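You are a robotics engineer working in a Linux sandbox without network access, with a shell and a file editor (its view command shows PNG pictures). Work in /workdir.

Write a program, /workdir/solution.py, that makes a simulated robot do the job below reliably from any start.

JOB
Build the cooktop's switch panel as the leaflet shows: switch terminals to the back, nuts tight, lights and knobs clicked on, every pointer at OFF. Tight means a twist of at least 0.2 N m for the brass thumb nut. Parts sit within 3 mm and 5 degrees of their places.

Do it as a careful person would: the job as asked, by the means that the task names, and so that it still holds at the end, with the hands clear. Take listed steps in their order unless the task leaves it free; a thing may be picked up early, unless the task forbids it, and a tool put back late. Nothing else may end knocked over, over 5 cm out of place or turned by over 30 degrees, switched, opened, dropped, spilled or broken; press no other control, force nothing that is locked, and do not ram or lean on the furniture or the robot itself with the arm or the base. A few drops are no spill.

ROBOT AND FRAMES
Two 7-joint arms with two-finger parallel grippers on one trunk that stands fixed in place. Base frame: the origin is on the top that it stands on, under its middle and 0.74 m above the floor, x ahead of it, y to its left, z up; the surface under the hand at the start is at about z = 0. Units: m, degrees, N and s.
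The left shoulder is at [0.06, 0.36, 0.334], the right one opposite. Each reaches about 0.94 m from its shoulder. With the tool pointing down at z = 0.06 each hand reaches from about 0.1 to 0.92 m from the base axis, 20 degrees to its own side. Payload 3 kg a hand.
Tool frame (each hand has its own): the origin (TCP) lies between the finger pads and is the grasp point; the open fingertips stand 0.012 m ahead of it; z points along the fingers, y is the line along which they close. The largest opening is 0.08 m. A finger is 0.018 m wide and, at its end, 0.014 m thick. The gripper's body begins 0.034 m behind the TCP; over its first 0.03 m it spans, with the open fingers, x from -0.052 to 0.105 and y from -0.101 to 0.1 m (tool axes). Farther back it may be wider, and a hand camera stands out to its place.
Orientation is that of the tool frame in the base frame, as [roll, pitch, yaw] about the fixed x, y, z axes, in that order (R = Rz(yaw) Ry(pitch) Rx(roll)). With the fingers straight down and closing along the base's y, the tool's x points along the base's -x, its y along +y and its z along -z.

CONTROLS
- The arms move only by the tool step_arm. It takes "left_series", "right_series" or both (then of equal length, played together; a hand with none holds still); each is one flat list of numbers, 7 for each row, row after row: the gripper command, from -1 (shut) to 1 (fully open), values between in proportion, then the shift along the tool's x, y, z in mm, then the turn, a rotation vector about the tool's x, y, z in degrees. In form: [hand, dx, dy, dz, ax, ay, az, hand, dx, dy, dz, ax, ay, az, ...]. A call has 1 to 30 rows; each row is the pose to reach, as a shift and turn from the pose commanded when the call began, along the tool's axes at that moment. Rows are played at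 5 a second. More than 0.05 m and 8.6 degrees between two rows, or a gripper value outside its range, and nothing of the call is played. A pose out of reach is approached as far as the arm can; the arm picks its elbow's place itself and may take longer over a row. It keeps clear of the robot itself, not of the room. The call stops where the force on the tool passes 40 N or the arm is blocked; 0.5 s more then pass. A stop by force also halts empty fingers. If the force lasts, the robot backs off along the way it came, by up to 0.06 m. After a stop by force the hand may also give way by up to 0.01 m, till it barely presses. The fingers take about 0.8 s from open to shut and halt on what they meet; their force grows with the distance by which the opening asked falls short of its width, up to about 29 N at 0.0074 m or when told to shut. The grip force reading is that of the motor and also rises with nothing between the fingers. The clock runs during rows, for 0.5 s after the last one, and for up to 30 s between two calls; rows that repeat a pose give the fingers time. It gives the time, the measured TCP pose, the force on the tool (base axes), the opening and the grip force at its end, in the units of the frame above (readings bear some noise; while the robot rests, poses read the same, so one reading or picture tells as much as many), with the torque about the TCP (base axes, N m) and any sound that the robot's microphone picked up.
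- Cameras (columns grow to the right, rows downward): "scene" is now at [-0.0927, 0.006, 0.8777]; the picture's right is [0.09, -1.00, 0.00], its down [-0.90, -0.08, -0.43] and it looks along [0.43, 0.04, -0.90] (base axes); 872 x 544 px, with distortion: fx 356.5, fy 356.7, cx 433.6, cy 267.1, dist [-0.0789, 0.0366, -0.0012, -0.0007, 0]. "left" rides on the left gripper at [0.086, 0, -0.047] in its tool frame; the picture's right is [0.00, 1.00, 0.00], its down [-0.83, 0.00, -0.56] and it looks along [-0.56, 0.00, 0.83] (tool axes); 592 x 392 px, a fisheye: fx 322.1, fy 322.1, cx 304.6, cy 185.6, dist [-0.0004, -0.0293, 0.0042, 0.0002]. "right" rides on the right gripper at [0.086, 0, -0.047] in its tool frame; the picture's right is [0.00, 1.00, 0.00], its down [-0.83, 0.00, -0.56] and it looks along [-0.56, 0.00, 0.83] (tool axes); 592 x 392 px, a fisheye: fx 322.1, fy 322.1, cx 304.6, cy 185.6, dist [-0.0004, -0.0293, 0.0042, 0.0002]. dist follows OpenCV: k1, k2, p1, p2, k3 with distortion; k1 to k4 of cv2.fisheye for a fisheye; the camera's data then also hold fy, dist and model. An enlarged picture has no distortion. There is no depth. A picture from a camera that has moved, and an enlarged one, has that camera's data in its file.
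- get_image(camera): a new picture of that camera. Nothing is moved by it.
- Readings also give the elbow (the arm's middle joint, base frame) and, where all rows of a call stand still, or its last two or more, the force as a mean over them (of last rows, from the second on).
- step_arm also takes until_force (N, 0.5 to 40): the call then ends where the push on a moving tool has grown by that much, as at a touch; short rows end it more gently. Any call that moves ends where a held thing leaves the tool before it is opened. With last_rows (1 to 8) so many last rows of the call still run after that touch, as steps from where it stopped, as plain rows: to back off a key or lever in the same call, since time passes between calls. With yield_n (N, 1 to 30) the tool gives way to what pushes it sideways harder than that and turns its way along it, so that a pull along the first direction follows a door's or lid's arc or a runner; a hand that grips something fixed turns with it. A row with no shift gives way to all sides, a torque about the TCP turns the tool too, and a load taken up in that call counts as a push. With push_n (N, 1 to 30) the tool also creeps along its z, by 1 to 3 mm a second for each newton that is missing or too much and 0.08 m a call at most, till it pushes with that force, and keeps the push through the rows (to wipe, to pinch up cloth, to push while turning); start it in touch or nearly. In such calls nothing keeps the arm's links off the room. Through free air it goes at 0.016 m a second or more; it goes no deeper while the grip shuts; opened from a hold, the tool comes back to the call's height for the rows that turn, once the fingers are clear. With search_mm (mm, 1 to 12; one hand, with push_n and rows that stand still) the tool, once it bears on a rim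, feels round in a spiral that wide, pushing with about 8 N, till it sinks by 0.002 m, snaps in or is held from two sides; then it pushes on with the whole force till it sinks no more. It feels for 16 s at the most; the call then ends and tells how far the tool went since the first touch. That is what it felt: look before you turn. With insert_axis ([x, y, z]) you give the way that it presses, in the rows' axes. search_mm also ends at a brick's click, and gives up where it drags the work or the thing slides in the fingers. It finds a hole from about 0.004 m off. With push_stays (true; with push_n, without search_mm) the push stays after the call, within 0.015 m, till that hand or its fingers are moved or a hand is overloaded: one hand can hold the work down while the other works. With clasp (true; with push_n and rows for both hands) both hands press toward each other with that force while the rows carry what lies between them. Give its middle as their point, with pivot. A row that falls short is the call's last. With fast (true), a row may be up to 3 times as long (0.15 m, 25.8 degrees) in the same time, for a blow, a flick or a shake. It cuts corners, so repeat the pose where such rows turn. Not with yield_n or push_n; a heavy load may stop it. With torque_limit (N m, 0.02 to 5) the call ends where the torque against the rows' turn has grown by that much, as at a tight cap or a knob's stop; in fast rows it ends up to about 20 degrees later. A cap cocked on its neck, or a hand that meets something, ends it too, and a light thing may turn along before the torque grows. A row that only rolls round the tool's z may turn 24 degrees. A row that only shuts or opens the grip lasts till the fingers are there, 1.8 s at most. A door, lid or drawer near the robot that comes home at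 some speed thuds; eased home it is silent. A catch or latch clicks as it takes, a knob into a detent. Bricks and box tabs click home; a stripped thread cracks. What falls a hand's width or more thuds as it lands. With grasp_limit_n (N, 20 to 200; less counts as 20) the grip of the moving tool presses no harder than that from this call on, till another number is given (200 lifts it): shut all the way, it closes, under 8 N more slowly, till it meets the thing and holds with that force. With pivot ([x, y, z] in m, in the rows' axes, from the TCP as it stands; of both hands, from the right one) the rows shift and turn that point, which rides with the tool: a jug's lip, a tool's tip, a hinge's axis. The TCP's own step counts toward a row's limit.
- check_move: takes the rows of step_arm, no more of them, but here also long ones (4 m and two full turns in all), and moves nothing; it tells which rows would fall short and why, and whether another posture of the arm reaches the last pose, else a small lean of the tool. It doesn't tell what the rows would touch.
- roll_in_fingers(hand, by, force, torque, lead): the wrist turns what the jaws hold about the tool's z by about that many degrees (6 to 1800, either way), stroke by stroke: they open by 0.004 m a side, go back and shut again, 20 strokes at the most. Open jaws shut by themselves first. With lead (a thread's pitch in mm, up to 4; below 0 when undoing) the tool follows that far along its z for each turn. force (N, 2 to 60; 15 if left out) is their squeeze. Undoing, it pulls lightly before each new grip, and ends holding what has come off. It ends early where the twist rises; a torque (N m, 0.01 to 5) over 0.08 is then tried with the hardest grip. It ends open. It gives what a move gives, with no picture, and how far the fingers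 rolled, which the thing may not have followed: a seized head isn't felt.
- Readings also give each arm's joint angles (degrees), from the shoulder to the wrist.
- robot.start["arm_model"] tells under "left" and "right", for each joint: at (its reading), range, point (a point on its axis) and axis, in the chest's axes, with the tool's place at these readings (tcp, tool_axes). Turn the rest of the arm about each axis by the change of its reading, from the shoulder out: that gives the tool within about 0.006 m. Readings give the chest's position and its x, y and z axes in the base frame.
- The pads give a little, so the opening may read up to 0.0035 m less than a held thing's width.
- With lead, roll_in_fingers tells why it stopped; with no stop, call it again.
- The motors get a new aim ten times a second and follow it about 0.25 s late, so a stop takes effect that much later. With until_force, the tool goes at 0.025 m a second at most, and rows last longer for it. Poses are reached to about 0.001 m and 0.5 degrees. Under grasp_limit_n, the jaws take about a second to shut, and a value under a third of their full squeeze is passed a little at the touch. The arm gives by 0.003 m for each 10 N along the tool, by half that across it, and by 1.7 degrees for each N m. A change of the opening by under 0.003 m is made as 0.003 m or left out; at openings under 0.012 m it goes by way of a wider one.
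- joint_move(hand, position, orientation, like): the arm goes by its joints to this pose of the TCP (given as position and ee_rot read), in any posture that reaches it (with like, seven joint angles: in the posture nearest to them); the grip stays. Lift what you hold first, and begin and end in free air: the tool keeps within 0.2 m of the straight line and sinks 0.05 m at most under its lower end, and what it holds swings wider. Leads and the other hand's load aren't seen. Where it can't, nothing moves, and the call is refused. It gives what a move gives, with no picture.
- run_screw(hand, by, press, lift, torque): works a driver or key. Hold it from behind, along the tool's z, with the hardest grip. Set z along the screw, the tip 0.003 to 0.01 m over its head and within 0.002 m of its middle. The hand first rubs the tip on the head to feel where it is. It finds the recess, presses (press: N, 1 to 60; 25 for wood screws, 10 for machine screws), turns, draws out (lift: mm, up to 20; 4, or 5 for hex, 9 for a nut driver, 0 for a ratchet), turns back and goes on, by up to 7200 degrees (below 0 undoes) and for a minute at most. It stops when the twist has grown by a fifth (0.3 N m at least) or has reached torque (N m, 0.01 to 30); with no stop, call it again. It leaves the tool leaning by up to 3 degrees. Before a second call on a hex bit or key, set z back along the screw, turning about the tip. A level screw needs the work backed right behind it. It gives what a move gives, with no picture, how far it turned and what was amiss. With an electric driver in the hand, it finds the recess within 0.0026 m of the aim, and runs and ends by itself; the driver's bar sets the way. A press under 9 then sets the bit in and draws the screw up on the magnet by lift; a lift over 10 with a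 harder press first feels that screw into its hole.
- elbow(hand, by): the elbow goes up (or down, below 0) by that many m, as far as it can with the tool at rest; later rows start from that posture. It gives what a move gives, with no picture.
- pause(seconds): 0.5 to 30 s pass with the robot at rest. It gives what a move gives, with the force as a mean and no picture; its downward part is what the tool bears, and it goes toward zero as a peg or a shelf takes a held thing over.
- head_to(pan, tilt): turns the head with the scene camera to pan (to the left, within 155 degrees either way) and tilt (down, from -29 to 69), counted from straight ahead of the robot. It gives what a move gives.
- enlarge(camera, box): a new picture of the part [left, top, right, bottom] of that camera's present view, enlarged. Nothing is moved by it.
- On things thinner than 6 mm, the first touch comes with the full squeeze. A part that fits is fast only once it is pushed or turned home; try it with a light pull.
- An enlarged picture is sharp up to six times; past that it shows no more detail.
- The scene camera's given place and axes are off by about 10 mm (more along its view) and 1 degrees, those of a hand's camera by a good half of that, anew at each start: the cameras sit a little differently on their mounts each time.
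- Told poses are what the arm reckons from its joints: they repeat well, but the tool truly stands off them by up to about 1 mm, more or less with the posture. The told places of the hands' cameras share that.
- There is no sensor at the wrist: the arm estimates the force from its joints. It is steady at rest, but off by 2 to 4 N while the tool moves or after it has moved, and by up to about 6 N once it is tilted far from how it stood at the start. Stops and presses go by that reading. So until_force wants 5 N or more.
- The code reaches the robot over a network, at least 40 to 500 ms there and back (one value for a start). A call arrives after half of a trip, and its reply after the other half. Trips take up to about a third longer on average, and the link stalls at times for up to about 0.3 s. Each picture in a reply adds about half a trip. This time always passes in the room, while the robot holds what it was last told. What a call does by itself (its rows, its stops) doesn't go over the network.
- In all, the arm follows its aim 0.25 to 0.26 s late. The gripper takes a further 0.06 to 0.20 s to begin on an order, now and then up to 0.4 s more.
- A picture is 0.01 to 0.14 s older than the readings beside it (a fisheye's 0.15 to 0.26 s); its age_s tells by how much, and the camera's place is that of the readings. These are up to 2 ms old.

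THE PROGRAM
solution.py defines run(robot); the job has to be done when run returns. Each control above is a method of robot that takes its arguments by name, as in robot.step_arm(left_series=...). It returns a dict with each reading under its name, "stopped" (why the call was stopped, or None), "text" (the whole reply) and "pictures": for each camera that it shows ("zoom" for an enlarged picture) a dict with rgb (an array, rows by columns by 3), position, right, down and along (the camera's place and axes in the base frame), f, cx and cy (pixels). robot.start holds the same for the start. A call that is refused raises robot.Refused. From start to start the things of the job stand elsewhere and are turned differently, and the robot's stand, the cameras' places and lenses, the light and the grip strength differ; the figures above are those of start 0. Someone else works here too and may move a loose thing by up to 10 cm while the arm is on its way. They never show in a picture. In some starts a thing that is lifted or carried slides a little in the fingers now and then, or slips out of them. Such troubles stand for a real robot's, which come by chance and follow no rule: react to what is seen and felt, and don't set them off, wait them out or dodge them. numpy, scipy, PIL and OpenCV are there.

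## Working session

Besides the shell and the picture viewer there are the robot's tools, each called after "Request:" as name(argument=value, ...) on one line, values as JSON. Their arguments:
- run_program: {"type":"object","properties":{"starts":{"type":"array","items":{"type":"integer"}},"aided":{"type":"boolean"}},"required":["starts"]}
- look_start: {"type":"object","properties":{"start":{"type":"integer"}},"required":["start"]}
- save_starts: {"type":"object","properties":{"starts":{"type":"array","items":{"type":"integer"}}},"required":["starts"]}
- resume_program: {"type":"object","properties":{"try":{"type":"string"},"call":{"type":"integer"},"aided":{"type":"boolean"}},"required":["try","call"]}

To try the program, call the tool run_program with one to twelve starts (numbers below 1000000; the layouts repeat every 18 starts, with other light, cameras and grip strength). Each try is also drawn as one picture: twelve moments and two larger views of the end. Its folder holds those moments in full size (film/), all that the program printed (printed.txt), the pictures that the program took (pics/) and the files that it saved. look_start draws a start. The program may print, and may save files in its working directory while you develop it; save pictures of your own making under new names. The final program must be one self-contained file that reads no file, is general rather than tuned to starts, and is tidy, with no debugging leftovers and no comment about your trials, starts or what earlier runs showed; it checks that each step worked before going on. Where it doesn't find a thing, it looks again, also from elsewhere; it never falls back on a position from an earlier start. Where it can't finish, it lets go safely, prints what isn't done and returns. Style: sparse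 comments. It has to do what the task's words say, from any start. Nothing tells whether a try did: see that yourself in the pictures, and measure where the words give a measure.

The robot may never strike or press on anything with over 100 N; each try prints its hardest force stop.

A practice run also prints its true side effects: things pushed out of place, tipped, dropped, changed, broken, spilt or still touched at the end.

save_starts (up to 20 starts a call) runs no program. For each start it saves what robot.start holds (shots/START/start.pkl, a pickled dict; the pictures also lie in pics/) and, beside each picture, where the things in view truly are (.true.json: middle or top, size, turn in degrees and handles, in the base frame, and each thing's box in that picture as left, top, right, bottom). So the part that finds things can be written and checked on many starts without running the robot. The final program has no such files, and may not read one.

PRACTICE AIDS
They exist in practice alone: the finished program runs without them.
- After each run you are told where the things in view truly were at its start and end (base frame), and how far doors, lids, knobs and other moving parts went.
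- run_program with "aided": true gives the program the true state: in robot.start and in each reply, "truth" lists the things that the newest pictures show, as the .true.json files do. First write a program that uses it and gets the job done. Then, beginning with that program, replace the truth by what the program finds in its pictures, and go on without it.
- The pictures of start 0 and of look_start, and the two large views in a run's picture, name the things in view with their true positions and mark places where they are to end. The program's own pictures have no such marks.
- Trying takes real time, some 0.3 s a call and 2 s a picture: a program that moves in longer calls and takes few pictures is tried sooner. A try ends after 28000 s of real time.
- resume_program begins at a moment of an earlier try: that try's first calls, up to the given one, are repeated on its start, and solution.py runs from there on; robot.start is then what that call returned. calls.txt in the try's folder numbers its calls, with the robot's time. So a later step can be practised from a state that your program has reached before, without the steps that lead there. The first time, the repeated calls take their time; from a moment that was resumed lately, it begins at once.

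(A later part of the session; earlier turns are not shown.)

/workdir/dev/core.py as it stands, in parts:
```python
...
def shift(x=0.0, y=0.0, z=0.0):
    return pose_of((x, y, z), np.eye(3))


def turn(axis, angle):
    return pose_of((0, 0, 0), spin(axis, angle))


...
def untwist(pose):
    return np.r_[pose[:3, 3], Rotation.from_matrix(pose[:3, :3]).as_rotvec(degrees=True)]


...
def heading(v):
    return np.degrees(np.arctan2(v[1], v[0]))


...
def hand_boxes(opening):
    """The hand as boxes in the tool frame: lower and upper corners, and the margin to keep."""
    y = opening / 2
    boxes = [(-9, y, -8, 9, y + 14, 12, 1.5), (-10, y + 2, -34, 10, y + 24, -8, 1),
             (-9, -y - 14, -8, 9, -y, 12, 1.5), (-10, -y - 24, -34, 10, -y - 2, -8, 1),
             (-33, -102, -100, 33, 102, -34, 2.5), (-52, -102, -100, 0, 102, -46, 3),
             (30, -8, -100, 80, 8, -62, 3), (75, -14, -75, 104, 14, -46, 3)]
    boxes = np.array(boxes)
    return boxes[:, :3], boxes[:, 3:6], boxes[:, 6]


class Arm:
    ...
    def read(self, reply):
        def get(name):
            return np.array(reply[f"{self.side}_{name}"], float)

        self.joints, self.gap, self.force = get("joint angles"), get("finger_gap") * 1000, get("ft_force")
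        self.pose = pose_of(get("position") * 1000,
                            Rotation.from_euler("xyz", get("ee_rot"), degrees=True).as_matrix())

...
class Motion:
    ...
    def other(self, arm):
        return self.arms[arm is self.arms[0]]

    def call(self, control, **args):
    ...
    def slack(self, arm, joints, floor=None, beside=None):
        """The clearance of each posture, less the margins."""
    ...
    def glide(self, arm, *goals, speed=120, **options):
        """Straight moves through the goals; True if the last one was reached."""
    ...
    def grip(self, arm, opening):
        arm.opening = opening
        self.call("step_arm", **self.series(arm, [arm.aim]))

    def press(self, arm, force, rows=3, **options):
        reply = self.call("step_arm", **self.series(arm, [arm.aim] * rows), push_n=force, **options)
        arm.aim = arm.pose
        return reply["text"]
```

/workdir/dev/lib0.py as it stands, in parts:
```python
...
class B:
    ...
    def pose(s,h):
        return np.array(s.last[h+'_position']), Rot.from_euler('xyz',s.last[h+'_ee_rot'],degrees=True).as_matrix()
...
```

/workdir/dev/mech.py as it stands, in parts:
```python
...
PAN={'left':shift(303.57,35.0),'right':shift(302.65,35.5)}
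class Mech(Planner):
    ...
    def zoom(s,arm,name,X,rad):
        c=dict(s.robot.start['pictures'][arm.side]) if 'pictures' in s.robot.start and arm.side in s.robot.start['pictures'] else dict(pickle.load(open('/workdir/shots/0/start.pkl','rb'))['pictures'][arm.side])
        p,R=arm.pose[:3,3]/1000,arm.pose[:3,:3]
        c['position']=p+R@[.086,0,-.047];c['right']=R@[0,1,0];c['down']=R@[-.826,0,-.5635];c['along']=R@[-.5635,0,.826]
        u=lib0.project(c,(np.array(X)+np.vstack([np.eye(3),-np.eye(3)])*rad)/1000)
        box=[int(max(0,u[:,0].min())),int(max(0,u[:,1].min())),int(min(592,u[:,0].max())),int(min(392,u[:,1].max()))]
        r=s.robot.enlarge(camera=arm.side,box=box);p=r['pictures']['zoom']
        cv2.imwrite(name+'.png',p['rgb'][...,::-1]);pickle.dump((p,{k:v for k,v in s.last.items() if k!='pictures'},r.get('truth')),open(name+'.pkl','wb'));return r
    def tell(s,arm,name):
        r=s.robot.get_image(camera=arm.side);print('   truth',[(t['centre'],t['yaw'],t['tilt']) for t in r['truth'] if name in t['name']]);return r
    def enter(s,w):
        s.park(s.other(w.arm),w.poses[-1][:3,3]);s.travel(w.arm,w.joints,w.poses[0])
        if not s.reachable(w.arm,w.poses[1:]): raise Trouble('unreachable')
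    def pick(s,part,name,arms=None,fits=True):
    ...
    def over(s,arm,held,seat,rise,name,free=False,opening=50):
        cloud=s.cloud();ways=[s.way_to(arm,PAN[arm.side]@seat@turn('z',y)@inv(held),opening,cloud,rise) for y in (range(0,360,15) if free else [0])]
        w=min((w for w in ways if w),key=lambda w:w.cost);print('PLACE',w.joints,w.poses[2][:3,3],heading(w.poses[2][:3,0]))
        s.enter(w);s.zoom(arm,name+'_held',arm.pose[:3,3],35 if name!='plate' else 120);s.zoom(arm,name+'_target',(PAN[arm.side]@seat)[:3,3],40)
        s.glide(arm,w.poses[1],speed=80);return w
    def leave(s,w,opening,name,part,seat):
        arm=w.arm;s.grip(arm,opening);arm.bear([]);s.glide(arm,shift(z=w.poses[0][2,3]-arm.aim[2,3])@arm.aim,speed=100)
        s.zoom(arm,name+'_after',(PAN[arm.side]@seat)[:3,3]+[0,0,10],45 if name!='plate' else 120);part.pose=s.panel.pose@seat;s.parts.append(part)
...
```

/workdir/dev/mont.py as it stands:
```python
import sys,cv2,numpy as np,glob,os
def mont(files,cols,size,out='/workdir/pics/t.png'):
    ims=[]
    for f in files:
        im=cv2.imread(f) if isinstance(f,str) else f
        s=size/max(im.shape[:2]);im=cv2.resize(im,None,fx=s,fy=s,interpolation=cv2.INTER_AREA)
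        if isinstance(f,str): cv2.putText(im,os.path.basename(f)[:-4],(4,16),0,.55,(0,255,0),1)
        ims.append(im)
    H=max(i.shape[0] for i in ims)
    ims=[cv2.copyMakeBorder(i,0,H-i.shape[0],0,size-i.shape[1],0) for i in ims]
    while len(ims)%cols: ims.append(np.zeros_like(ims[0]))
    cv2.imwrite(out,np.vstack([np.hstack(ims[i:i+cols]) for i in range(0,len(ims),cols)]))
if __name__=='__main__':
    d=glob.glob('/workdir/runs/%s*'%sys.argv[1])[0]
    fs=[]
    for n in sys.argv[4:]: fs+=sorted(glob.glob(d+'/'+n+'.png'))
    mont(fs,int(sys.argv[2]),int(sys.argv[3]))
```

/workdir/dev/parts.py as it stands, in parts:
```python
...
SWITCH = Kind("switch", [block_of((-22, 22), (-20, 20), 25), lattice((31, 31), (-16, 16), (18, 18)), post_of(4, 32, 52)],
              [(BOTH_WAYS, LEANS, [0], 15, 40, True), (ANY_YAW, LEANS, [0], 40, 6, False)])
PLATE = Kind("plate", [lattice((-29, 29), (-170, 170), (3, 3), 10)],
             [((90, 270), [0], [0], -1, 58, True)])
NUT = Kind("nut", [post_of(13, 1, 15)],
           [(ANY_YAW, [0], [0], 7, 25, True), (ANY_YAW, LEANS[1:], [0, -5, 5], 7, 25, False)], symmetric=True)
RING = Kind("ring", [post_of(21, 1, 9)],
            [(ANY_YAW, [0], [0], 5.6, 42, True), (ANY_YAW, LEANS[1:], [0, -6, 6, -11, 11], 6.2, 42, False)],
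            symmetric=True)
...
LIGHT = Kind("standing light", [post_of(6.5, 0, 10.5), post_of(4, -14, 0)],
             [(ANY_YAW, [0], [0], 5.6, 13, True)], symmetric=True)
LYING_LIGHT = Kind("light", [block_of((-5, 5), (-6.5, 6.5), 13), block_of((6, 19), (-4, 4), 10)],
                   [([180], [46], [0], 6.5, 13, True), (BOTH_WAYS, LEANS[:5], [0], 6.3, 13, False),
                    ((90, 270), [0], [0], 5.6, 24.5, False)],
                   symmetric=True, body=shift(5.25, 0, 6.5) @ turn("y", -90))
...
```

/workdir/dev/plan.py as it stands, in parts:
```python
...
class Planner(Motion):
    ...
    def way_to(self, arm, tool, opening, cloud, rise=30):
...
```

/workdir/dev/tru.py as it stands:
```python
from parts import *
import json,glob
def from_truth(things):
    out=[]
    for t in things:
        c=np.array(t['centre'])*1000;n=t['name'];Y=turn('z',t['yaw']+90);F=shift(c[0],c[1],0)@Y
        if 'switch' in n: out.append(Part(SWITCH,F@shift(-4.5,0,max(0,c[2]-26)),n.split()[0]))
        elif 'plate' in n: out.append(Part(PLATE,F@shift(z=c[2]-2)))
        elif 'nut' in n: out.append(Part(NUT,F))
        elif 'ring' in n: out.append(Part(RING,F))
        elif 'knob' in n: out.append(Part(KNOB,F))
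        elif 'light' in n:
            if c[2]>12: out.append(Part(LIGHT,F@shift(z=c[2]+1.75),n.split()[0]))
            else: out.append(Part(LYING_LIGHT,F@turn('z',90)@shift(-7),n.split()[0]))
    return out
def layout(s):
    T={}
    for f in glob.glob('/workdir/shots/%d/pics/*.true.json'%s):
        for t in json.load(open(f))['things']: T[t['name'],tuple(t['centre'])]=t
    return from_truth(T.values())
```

```bash
cd /workdir; python - <<'EOF'
s=open('dev/core.py').read()
s=s.replace("""             (-33, -102, -100, 33, 102, -34, 2.5), (-52, -102, -100, 0, 102, -46, 3),""",
"""             (-23, -90, -50, 21, 90, -34.5, 2), (-18, -100, -50, 18, 100, -38, 2), (-52, -102, -100, 33, 102, -46, 3),""")
open('dev/core.py','w').write(s)
s=open('dev/parts.py').read()
s=s.replace("[((90, 270), [0], [0], -1, 58, True)])","[((90, 270), [0], [0, -8, 8, -16, 16], height, 58, True) for height in (-3.5, 1.5)])")
open('dev/parts.py','w').write(s)
s=open('dev/mech.py').read()
s+='''
    def done(s,*kinds):
        if SWITCH in kinds:
            for p,y in zip([p for p in s.parts if p.kind is SWITCH],(99,33,-33,-99)): p.pose=s.panel.pose@shift(0,y,14.5)
        if PLATE in kinds: s.get(PLATE,(0,0)).pose=s.panel.pose@shift(0,0,41.7)
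        if NUT in kinds:
            for p,y in zip([p for p in s.parts if p.kind is NUT],(152,-152)): p.pose=s.panel.pose@shift(0,y,44.7)
        if LIGHT in kinds:
            for p,y in zip([p for p in s.parts if p.kind is LYING_LIGHT],(66,-66)): p.pose=s.panel.pose@shift(17,y,44.7);p.kind=LIGHT
        if RING in kinds:
            for p,y in zip([p for p in s.parts if p.kind is RING],(99,33,-33,-99)): p.pose=s.panel.pose@shift(0,y,44.7)
        for a in s.arms: a.opening=a.gap;a.parked=abs(a.joints[0]+a.joints[2]+75)<10
'''
open('dev/mech.py','w').write(s)
EOF
cat > solution.py <<'EOF'
import sys,os; sys.path.insert(0,'/workdir/dev')
from mech import *
def run(robot):
    m=Mech(robot);m.done(SWITCH)
    p=m.get(PLATE,(0,0));seat=shift(0,0,41.7);n='plate'
    arm,held=m.pick(p,n);print(untwist(held),m.call('pause',seconds=1)[arm.side+'_ft_force']);w=m.over(arm,held,seat,28,n,opening=66)
    m.glide(arm,shift(z=-3)@w.poses[2],speed=15,until_force=6)
    if arm.pose[2,3]-w.poses[2][2,3]>1.5: m.press(arm,10,search_mm=3)
    print('   off',arm.pose[:3,3]-w.poses[2][:3,3])
    m.leave(w,66,n,p,seat);m.tell(arm,'plate')
    for i,(xy,y) in enumerate((((336,-224),152),((240,-295),-152))):
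        p=m.get(NUT,xy);seat=shift(0,y,44.7);n='nut%d'%i
        arm,held=m.pick(p,n);w=m.over(arm,held,seat,16,n,free=True,opening=35)
        if i==0: m.glide(arm,w.poses[2],speed=15,until_force=6)
        else: m.press(arm,8,search_mm=3)
        print('   off',arm.pose[:3,3]-w.poses[2][:3,3])
        for k in range(4):
            r=m.call('roll_in_fingers',hand=arm.side,by=1800 ,lead=1.0,torque=.3);arm.aim=arm.pose;print('   off',arm.pose[:3,3]-w.poses[2][:3,3],arm.joints)
            if r['stopped']: break
        m.leave(w,35,n,p,seat);m.tell(arm,'nut')
EOF
```

```text
(no output)
```

Request:
resume_program(try="018_start0", call=92, aided=true)

```text
start 0: the program crashed; ended at 370 s after 51 calls; force stops 0; side effects: none; picture: runs/020_start0/film.png
truly, at the start (base frame, m): brown burner switch middle [0.207, 0.241, 0.026], turned -116.0 degrees; white burner switch middle [0.246, 0.351, 0.026], turned 112.0 degrees; brown burner switch middle [0.382, 0.298, 0.026], turned -73.0 degrees; white burner switch middle [0.397, 0.392, 0.026], turned -135.0 degrees; dial plate middle [0.408, 0.057, 0.018], turned -92.0 degrees; dial ring middle [0.226, -0.22, 0.005], turned -76.0 degrees; dial ring middle [0.263, -0.414, 0.005], turned 158.0 degrees; dial ring middle [0.15, -0.053, 0.005], turned -158.0 degrees; dial ring middle [0.385, -0.439, 0.005], turned -59.0 degrees; brass thumb nut middle [0.24, -0.295, 0.008], turned 20.0 degrees; brass thumb nut middle [0.336, -0.224, 0.008], turned 157.0 degrees; red pilot light middle [0.509, 0.352, 0.007], turned -89.0 degrees; orange pilot light middle [0.504, 0.239, 0.006], turned 20.0 degrees; burner knob middle [0.448, -0.207, 0.012], turned -97.0 degrees; burner knob middle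 [0.391, -0.324, 0.012], turned -101.0 degrees; burner knob middle [0.486, -0.088, 0.012], turned 73.0 degrees
truly, at the end (base frame, m): brown burner switch middle [0.308, 0.002, 0.041], turned -90.0 degrees; white burner switch middle [0.307, -0.064, 0.041], turned -89.0 degrees; brown burner switch middle [0.307, 0.135, 0.041], turned -90.0 degrees; white burner switch middle [0.308, 0.068, 0.041], turned -90.0 degrees; dial plate middle [0.303, 0.035, 0.043], turned -90.0 degrees; dial ring middle [0.226, -0.22, 0.005], turned -76.0 degrees; dial ring middle [0.15, -0.053, 0.005], turned -158.0 degrees; dial ring middle [0.385, -0.439, 0.005], turned -59.0 degrees; brass thumb nut middle [0.24, -0.295, 0.008], turned 20.0 degrees; brass thumb nut middle [0.303, 0.187, 0.052], turned 153.0 degrees; orange pilot light middle [0.504, 0.239, 0.007], turned 20.0 degrees; plate rest middle [0.408, 0.057, 0.008], turned -92.0 degrees; orange bullet plug middle [0.196, -0.746, 0.006], turned 12.0 degrees; orange bullet plug middle [0.24, -0.746, 0.006], turned 4.0 degrees; orange wire middle [0.218, -0.657, 0.003]; red bullet plug middle [0.301, -0.746, 0.006], turned 175.0 degrees
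]
   gap 24.7
PLACE [ 65.5  28.4   0.7 116.7  -0.6  35.   36.5] [302.2 187.2  60.4] -150.00000000000003
   step_arm r [302.7 186.7  66.3] F [ 0.4 -0.1  1.6] gap 24.7 169.6 stopped in row 5 (right hand): the force on the tool changed by as much as was asked
   off [ 0.5 -0.5  5.9]
   roll_in_fingers r [303.  187.2  62.8] F [ 0.  -0.3  0.4] gap 39.0 231.9 fingers rolled: 990.0 | strokes: 7
   off [ 0.8 -0.   2.4] [ 77.3  33.3 -10.9 116.1  11.9  30.9 118.6]
   roll_in_fingers r [303.4 187.4  60.8] F [0.1 0.4 0.2] gap 39.5 292.7 fingers rolled: 900.0 | strokes: 6
   off [1.2 0.2 0.4] [ 77.5  33.6 -11.1 116.1  12.4  30.5 118.7]
   roll_in_fingers r [304.  187.5  59.8] F [-0.1 -0.3  1.7] gap 38.2 354.4 fingers rolled: 639.0 | strokes: 6 | stopped: the twist at the wrist rose to the torque asked for
   off [ 1.8  0.3 -0.6] [ 59.9  33.3   5.9 116.1  -7.2  30.3  53.2]
   truth [([0.24, -0.295, 0.008], 20.0, 0), ([0.303, 0.187, 0.052], 153.0, 0)]
PICK nut left [ 75.6  40.3  -1.1  96.3   1.1  43.5 -56. ]
Traceback (most recent call last):
  File "solution.py", line 13, in run
    arm,held=m.pick(p,n);w=m.over(arm,held,seat,16,n,free=True,opening=35)
             ~~~~~~^^^^^
  File "/workdir/dev/mech.py", line 40, in pick
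    s.enter(w);s.grip(arm,g.opening);s.zoom(arm,name+'_look',part.pose[:3,3]+[0,0,10],45 if part.kind is not PLATE else 120)
    ~~~~~~~^^^
  File "/workdir/dev/mech.py", line 30, in enter
    s.park(s.other(w.arm),w.poses[-1][:3,3]);s.travel(w.arm,w.joints,w.poses[0])
                                             ~~~~~~~~^^^^^^^^^^^^^^^^^^^^^^^^^^^
  File "/workdir/dev/core.py", line 313, in travel
    self.swing(arm, via, pose if via is goal else None)
    ~~~~~~~~~~^^^^^^^^^^^^^^^^^^^^^^^^^^^^^^^^^^^^^^^^^
  File "/workdir/dev/core.py", line 303, in swing
    reply = self.call("joint_move", hand=arm.side, position=(pose[:3, 3] / 1000).tolist(), like=goal.tolist(),
  File "/workdir/dev/mech.py", line 12, in call
    r=super().call(control,**a)
  File "/workdir/dev/core.py", line 221, in call
    raise Trouble(f"{control} was refused: {refusal}") from None
core.Trouble: joint_move was refused: it found no way there; nothing moved
```

```bash
cd /workdir; head -14 runs/020_start0/printed.txt | cut -c1-250; tail -5 runs/020_start0/calls.txt; cp runs/018_start0/sw[02]_*.png runs/020_start0/; cd dev; python mont.py 020 5 360 sw0_look sw0_grip sw0_held sw0_target sw0_after sw2_look sw2_grip sw2_held sw2_target sw2_after plate_look plate_grip plate_held plate_target plate_after nut0_look nut0_grip nut0_held nut0_target nut0_after
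```

```text
PICK plate right [ 48.3  20.8   0.8 131.2  -0.6  28.  -38.5]
   gap 57.5
[ -16.1    0.    10.   127.3 -127.3   -0. ] [0.0, 0.7, -1.0]
PLACE [ 59.9  11.7  -2.3 146.8   1.2  21.5 -33.5] [302.6  19.4  51.7] -90.00000000000001
   step_arm r [303.4  19.   51.1] F [ 0.3 -0.6  0.3] gap 57.5 149.0 stopped in row 11 (right hand): the force on the tool changed by as much as was asked
   off [ 0.8 -0.4 -0.6]
   truth [([0.303, 0.035, 0.043], -90.0, 0), ([0.408, 0.057, 0.008], -92.0, 0)]
PICK nut right [ 25.5  -5.    0.9 172.3   0.3  12.8 -11. ]
   gap 24.7
PLACE [ 65.5  28.4   0.7 116.7  -0.6  35.   36.5] [302.2 187.2  60.4] -150.00000000000003
   step_arm r [302.7 186.7  66.3] F [ 0.4 -0.1  1.6] gap 24.7 169.6 stopped in row 5 (right hand): the force on the tool changed by as much as was asked
   off [ 0.5 -0.5  5.9]
   roll_in_fingers r [303.  187.2  62.8] F [ 0.  -0.3  0.4] gap 39.0 231.9 fingers rolled: 990.0 | strokes: 7
   off [ 0.8 -0.   2.4] [ 77.3  33.3 -10.9 116.1  11.9  30.9 118.6]
138 363.0 s joint_move
139 364.3 s joint_move
140 366.5 s joint_move
141 368.0 s joint_move
142 369.5 s joint_move
```

View /workdir/pics/t.png

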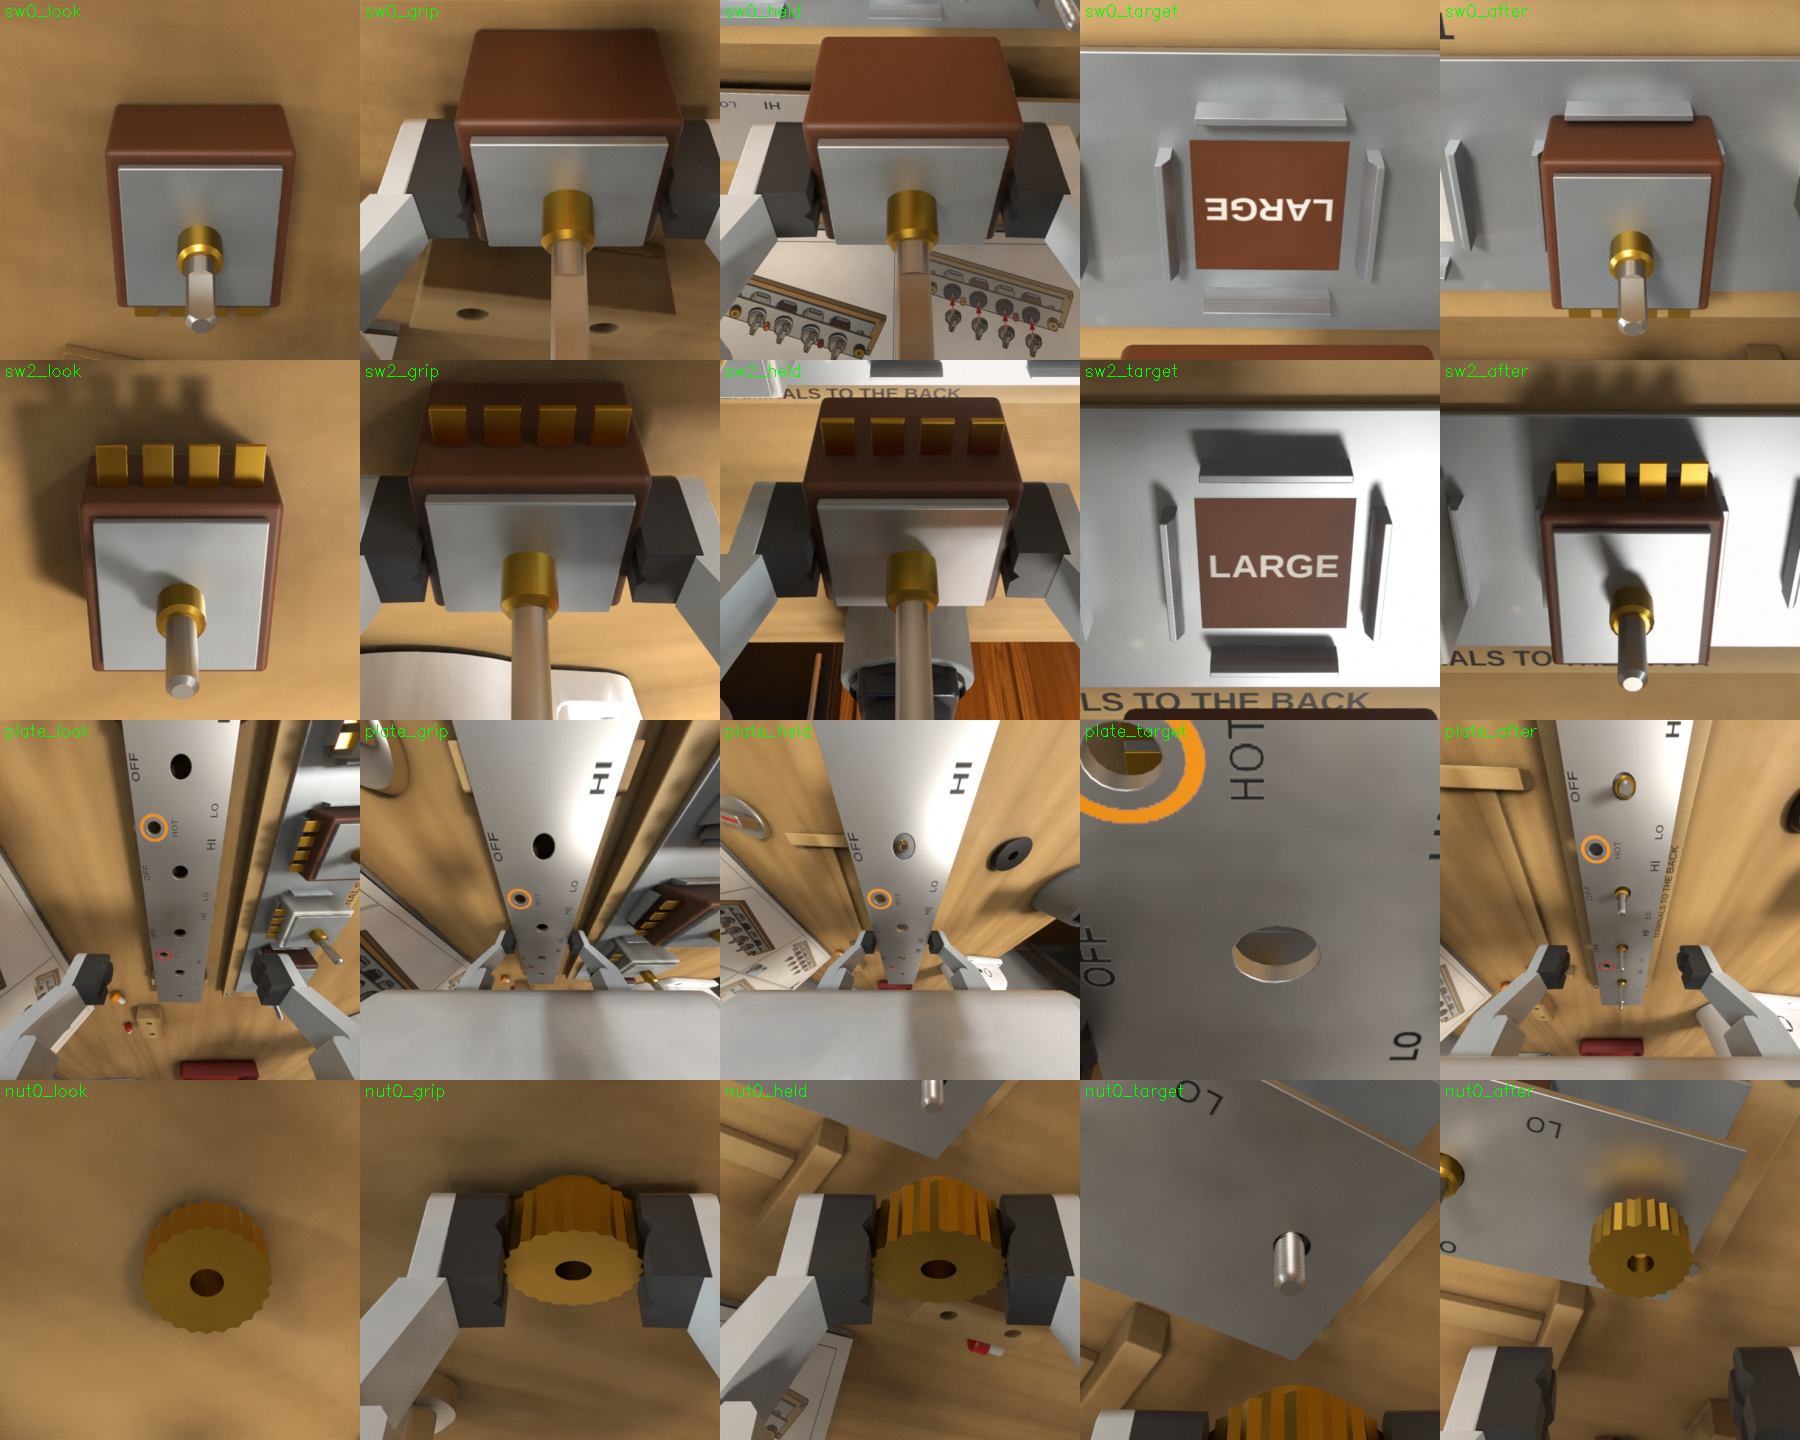

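```bash
cd /workdir; sed -n '132,139p' runs/020_start0/calls.txt | tr '\n' ';'; python - <<'EOF'
s=open('dev/mech.py').read()
s=s.replace("        r=super().call(control,**a)\n","""        try: r=super().call(control,**a)
        except Trouble:
            if control=='joint_move':
                arm=s.arms[a['hand']=='right'];print('REFUSED',arm.side,arm.joints,np.array(a['like']),'other',s.other(arm).joints,s.slack(arm,np.linspace(arm.joints,a['like'],8),TRAVEL_FLOOR))
            raise
""")
open('dev/mech.py','w').write(s)
EOF
cat > solution.py <<'EOF'
import sys,os; sys.path.insert(0,'/workdir/dev')
from mech import *
def run(robot):
    m=Mech(robot);m.done(SWITCH,PLATE);m.get(NUT,(336,-224)).pose=m.panel.pose@shift(0,152,44.7)
    p=m.get(LYING_LIGHT,(504,239));seat=shift(17,-66,44.7);n='light0'
    arm,held=m.pick(p,n);w=m.over(arm,held,seat,17,n,free=True,opening=21) if 0 else (None)
    cloud=m.cloud();ways=[m.way_to(arm,PAN[arm.side]@shift(z=8.5)@seat@turn('z',y)@inv(held),21,cloud,9) for y in range(0,360,15)]
    print([round(w.cost) if w else None for w in ways])
    w=min((w for w in ways if w),key=lambda w:w.cost);print('PLACE',w.joints,w.poses[2][:3,3],heading(w.poses[2][:3,0]))
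    m.enter(w);m.zoom(arm,n+'_held',arm.pose[:3,3],25);m.zoom(arm,n+'_target',(PAN[arm.side]@seat)[:3,3],40)
    m.glide(arm,w.poses[1],speed=80);m.zoom(arm,n+'_near',arm.pose[:3,3],35)
    m.glide(arm,w.poses[2],speed=10,until_force=5);print('   off',arm.pose[:3,3]-w.poses[2][:3,3])
    if arm.pose[2,3]-w.poses[2][2,3]>2:
        m.press(arm,8,search_mm=3,insert_axis=(-arm.aim[2,:3]).tolist());print('   off',arm.pose[:3,3]-w.poses[2][:3,3])
    m.zoom(arm,n+'_in',arm.pose[:3,3],35)
    p.kind=LIGHT;m.leave(w,22,n,p,seat);m.tell(arm,'light')
    cloud=m.cloud(p);ways=[m.way_to(arm,PAN[arm.side]@seat@turn('z',y)@shift(z=22.5)@DOWN,0,cloud,20) for y in range(0,360,30)]
    w=min((w for w in ways if w),key=lambda w:w.cost);m.enter(w);m.grip(arm,0);m.zoom(arm,n+'_pre',(PAN[arm.side]@seat)[:3,3]+[0,0,8],30)
    m.glide(arm,w.poses[1]);m.glide(arm,w.poses[2],speed=15,until_force=5);print('   off',arm.pose[:3,3]-w.poses[2][:3,3])
    m.press(arm,28,rows=10);print('   off',arm.pose[:3,3]-w.poses[2][:3,3])
    m.glide(arm,w.poses[0]);m.grip(arm,40);m.zoom(arm,n+'_done',(PAN[arm.side]@seat)[:3,3]+[0,0,8],30);m.tell(arm,'light')
    p=m.get(RING,(385,-439));seat=shift(0,-99,44.7);n='ring0'
    arm,held=m.pick(p,n);w=m.over(arm,held,seat,25,n,free=True,opening=50)
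    m.glide(arm,shift(z=-2)@w.poses[2],speed=20,until_force=6);print('   off',arm.pose[:3,3]-w.poses[2][:3,3])
    m.leave(w,50,n,p,seat);m.tell(arm,'ring')
    p=m.get(KNOB,(448,-207));seat=shift(0,-99,54);n='knob0'
    arm,held=m.pick(p,n);w=m.over(arm,held,seat,16,n,opening=20)
    m.glide(arm,shift(z=-2)@w.poses[2],speed=10,until_force=5);print('   off',arm.pose[:3,3]-w.poses[2][:3,3])
    m.press(arm,28,rows=10);print('   off',arm.pose[:3,3]-w.poses[2][:3,3])
    m.leave(w,30,n,p,seat);m.tell(arm,'knob')
EOF
```

```text
132 354.4 s roll_in_fingers;133 355.8 s step_arm;134 356.9 s step_arm;135 357.1 s enlarge;136 357.5 s get_image;137 360.4 s joint_move;138 363.0 s joint_move;139 364.3 s joint_move;
```

Request:
resume_program(try="020_start0", call=137, aided=true)

```text
start 0: the program crashed; ended at 360 s after 0 calls; force stops 0; side effects: none; picture: runs/021_start0/film.png
truly, at the start (base frame, m): brown burner switch middle [0.207, 0.241, 0.026], turned -116.0 degrees; white burner switch middle [0.246, 0.351, 0.026], turned 112.0 degrees; brown burner switch middle [0.382, 0.298, 0.026], turned -73.0 degrees; white burner switch middle [0.397, 0.392, 0.026], turned -135.0 degrees; dial plate middle [0.408, 0.057, 0.018], turned -92.0 degrees; dial ring middle [0.226, -0.22, 0.005], turned -76.0 degrees; dial ring middle [0.263, -0.414, 0.005], turned 158.0 degrees; dial ring middle [0.15, -0.053, 0.005], turned -158.0 degrees; dial ring middle [0.385, -0.439, 0.005], turned -59.0 degrees; brass thumb nut middle [0.24, -0.295, 0.008], turned 20.0 degrees; brass thumb nut middle [0.336, -0.224, 0.008], turned 157.0 degrees; red pilot light middle [0.509, 0.352, 0.007], turned -89.0 degrees; orange pilot light middle [0.504, 0.239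, 0.006], turned 20.0 degrees; burner knob middle [0.448, -0.207, 0.012], turned -97.0 degrees; burner knob middle [0.391, -0.324, 0.012], turned -101.0 degrees; burner knob middle [0.486, -0.088, 0.012], turned 73.0 degrees
truly, at the end (base frame, m): brown burner switch middle [0.308, 0.002, 0.041], turned -90.0 degrees; white burner switch middle [0.307, -0.064, 0.041], turned -89.0 degrees; brown burner switch middle [0.307, 0.135, 0.041], turned -90.0 degrees; white burner switch middle [0.308, 0.068, 0.041], turned -90.0 degrees; dial plate middle [0.303, 0.035, 0.043], turned -90.0 degrees; dial ring middle [0.226, -0.22, 0.005], turned -76.0 degrees; dial ring middle [0.263, -0.414, 0.005], turned 158.0 degrees; dial ring middle [0.15, -0.053, 0.005], turned -158.0 degrees; dial ring middle [0.385, -0.439, 0.005], turned -59.0 degrees; brass thumb nut middle [0.24, -0.295, 0.008], turned 20.0 degrees; brass thumb nut middle [0.303, 0.187, 0.052], turned 153.0 degrees; red pilot light middle [0.509, 0.352, 0.007], turned -89.0 degrees; orange pilot light middle [0.504, 0.239, 0.007], turned 20.0 degrees; burner knob middle [0.448, -0.207, 0.012], turned -97.0 degrees; burner knob middle [0.391, -0.324, 0.012], turned -101.0 degrees; burner knob middle [0.486, -0.088, 0.012], turned 73.0 degrees
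Traceback (most recent call last):
  File "solution.py", line 6, in run
    arm,held=m.pick(p,n);w=m.over(arm,held,seat,17,n,free=True,opening=21) if 0 else (None)
             ~~~~~~^^^^^
  File "/workdir/dev/mech.py", line 43, in pick
    _,g,w=best;arm=w.arm;print('PICK',part,arm.side,w.joints)
    ^^^^^
TypeError: cannot unpack non-iterable NoneType object
```

```bash
cd /workdir; ls dev runs; wc -l dev/*.py
```

```text
dev:
__pycache__
ba0.py
ba1.py
body.py
cal0.npy
cal0.pkl
core.py
geo.py
kin.py
last.sh
lib0.py
m.py
mech.py
mont.py
parts.py
plan.py
t_core.py
t_plan.py
tri.py
tru.py

runs:
002_start0
003_start0
004_start13
005_start13
006_start0
007_start0
008_start1
009_start1
010_start0
011_start0
012_start0
013_start0
014_start11
015_start11
016_start0
017_start0
018_start0
019_start0
020_start0
021_start0
   51 dev/ba0.py
   24 dev/ba1.py
   27 dev/body.py
  345 dev/core.py
   50 dev/geo.py
   34 dev/kin.py
   67 dev/lib0.py
   40 dev/m.py
   74 dev/mech.py
   17 dev/mont.py
   73 dev/parts.py
   68 dev/plan.py
   11 dev/t_core.py
   22 dev/t_plan.py
   19 dev/tri.py
   20 dev/tru.py
  942 total
```

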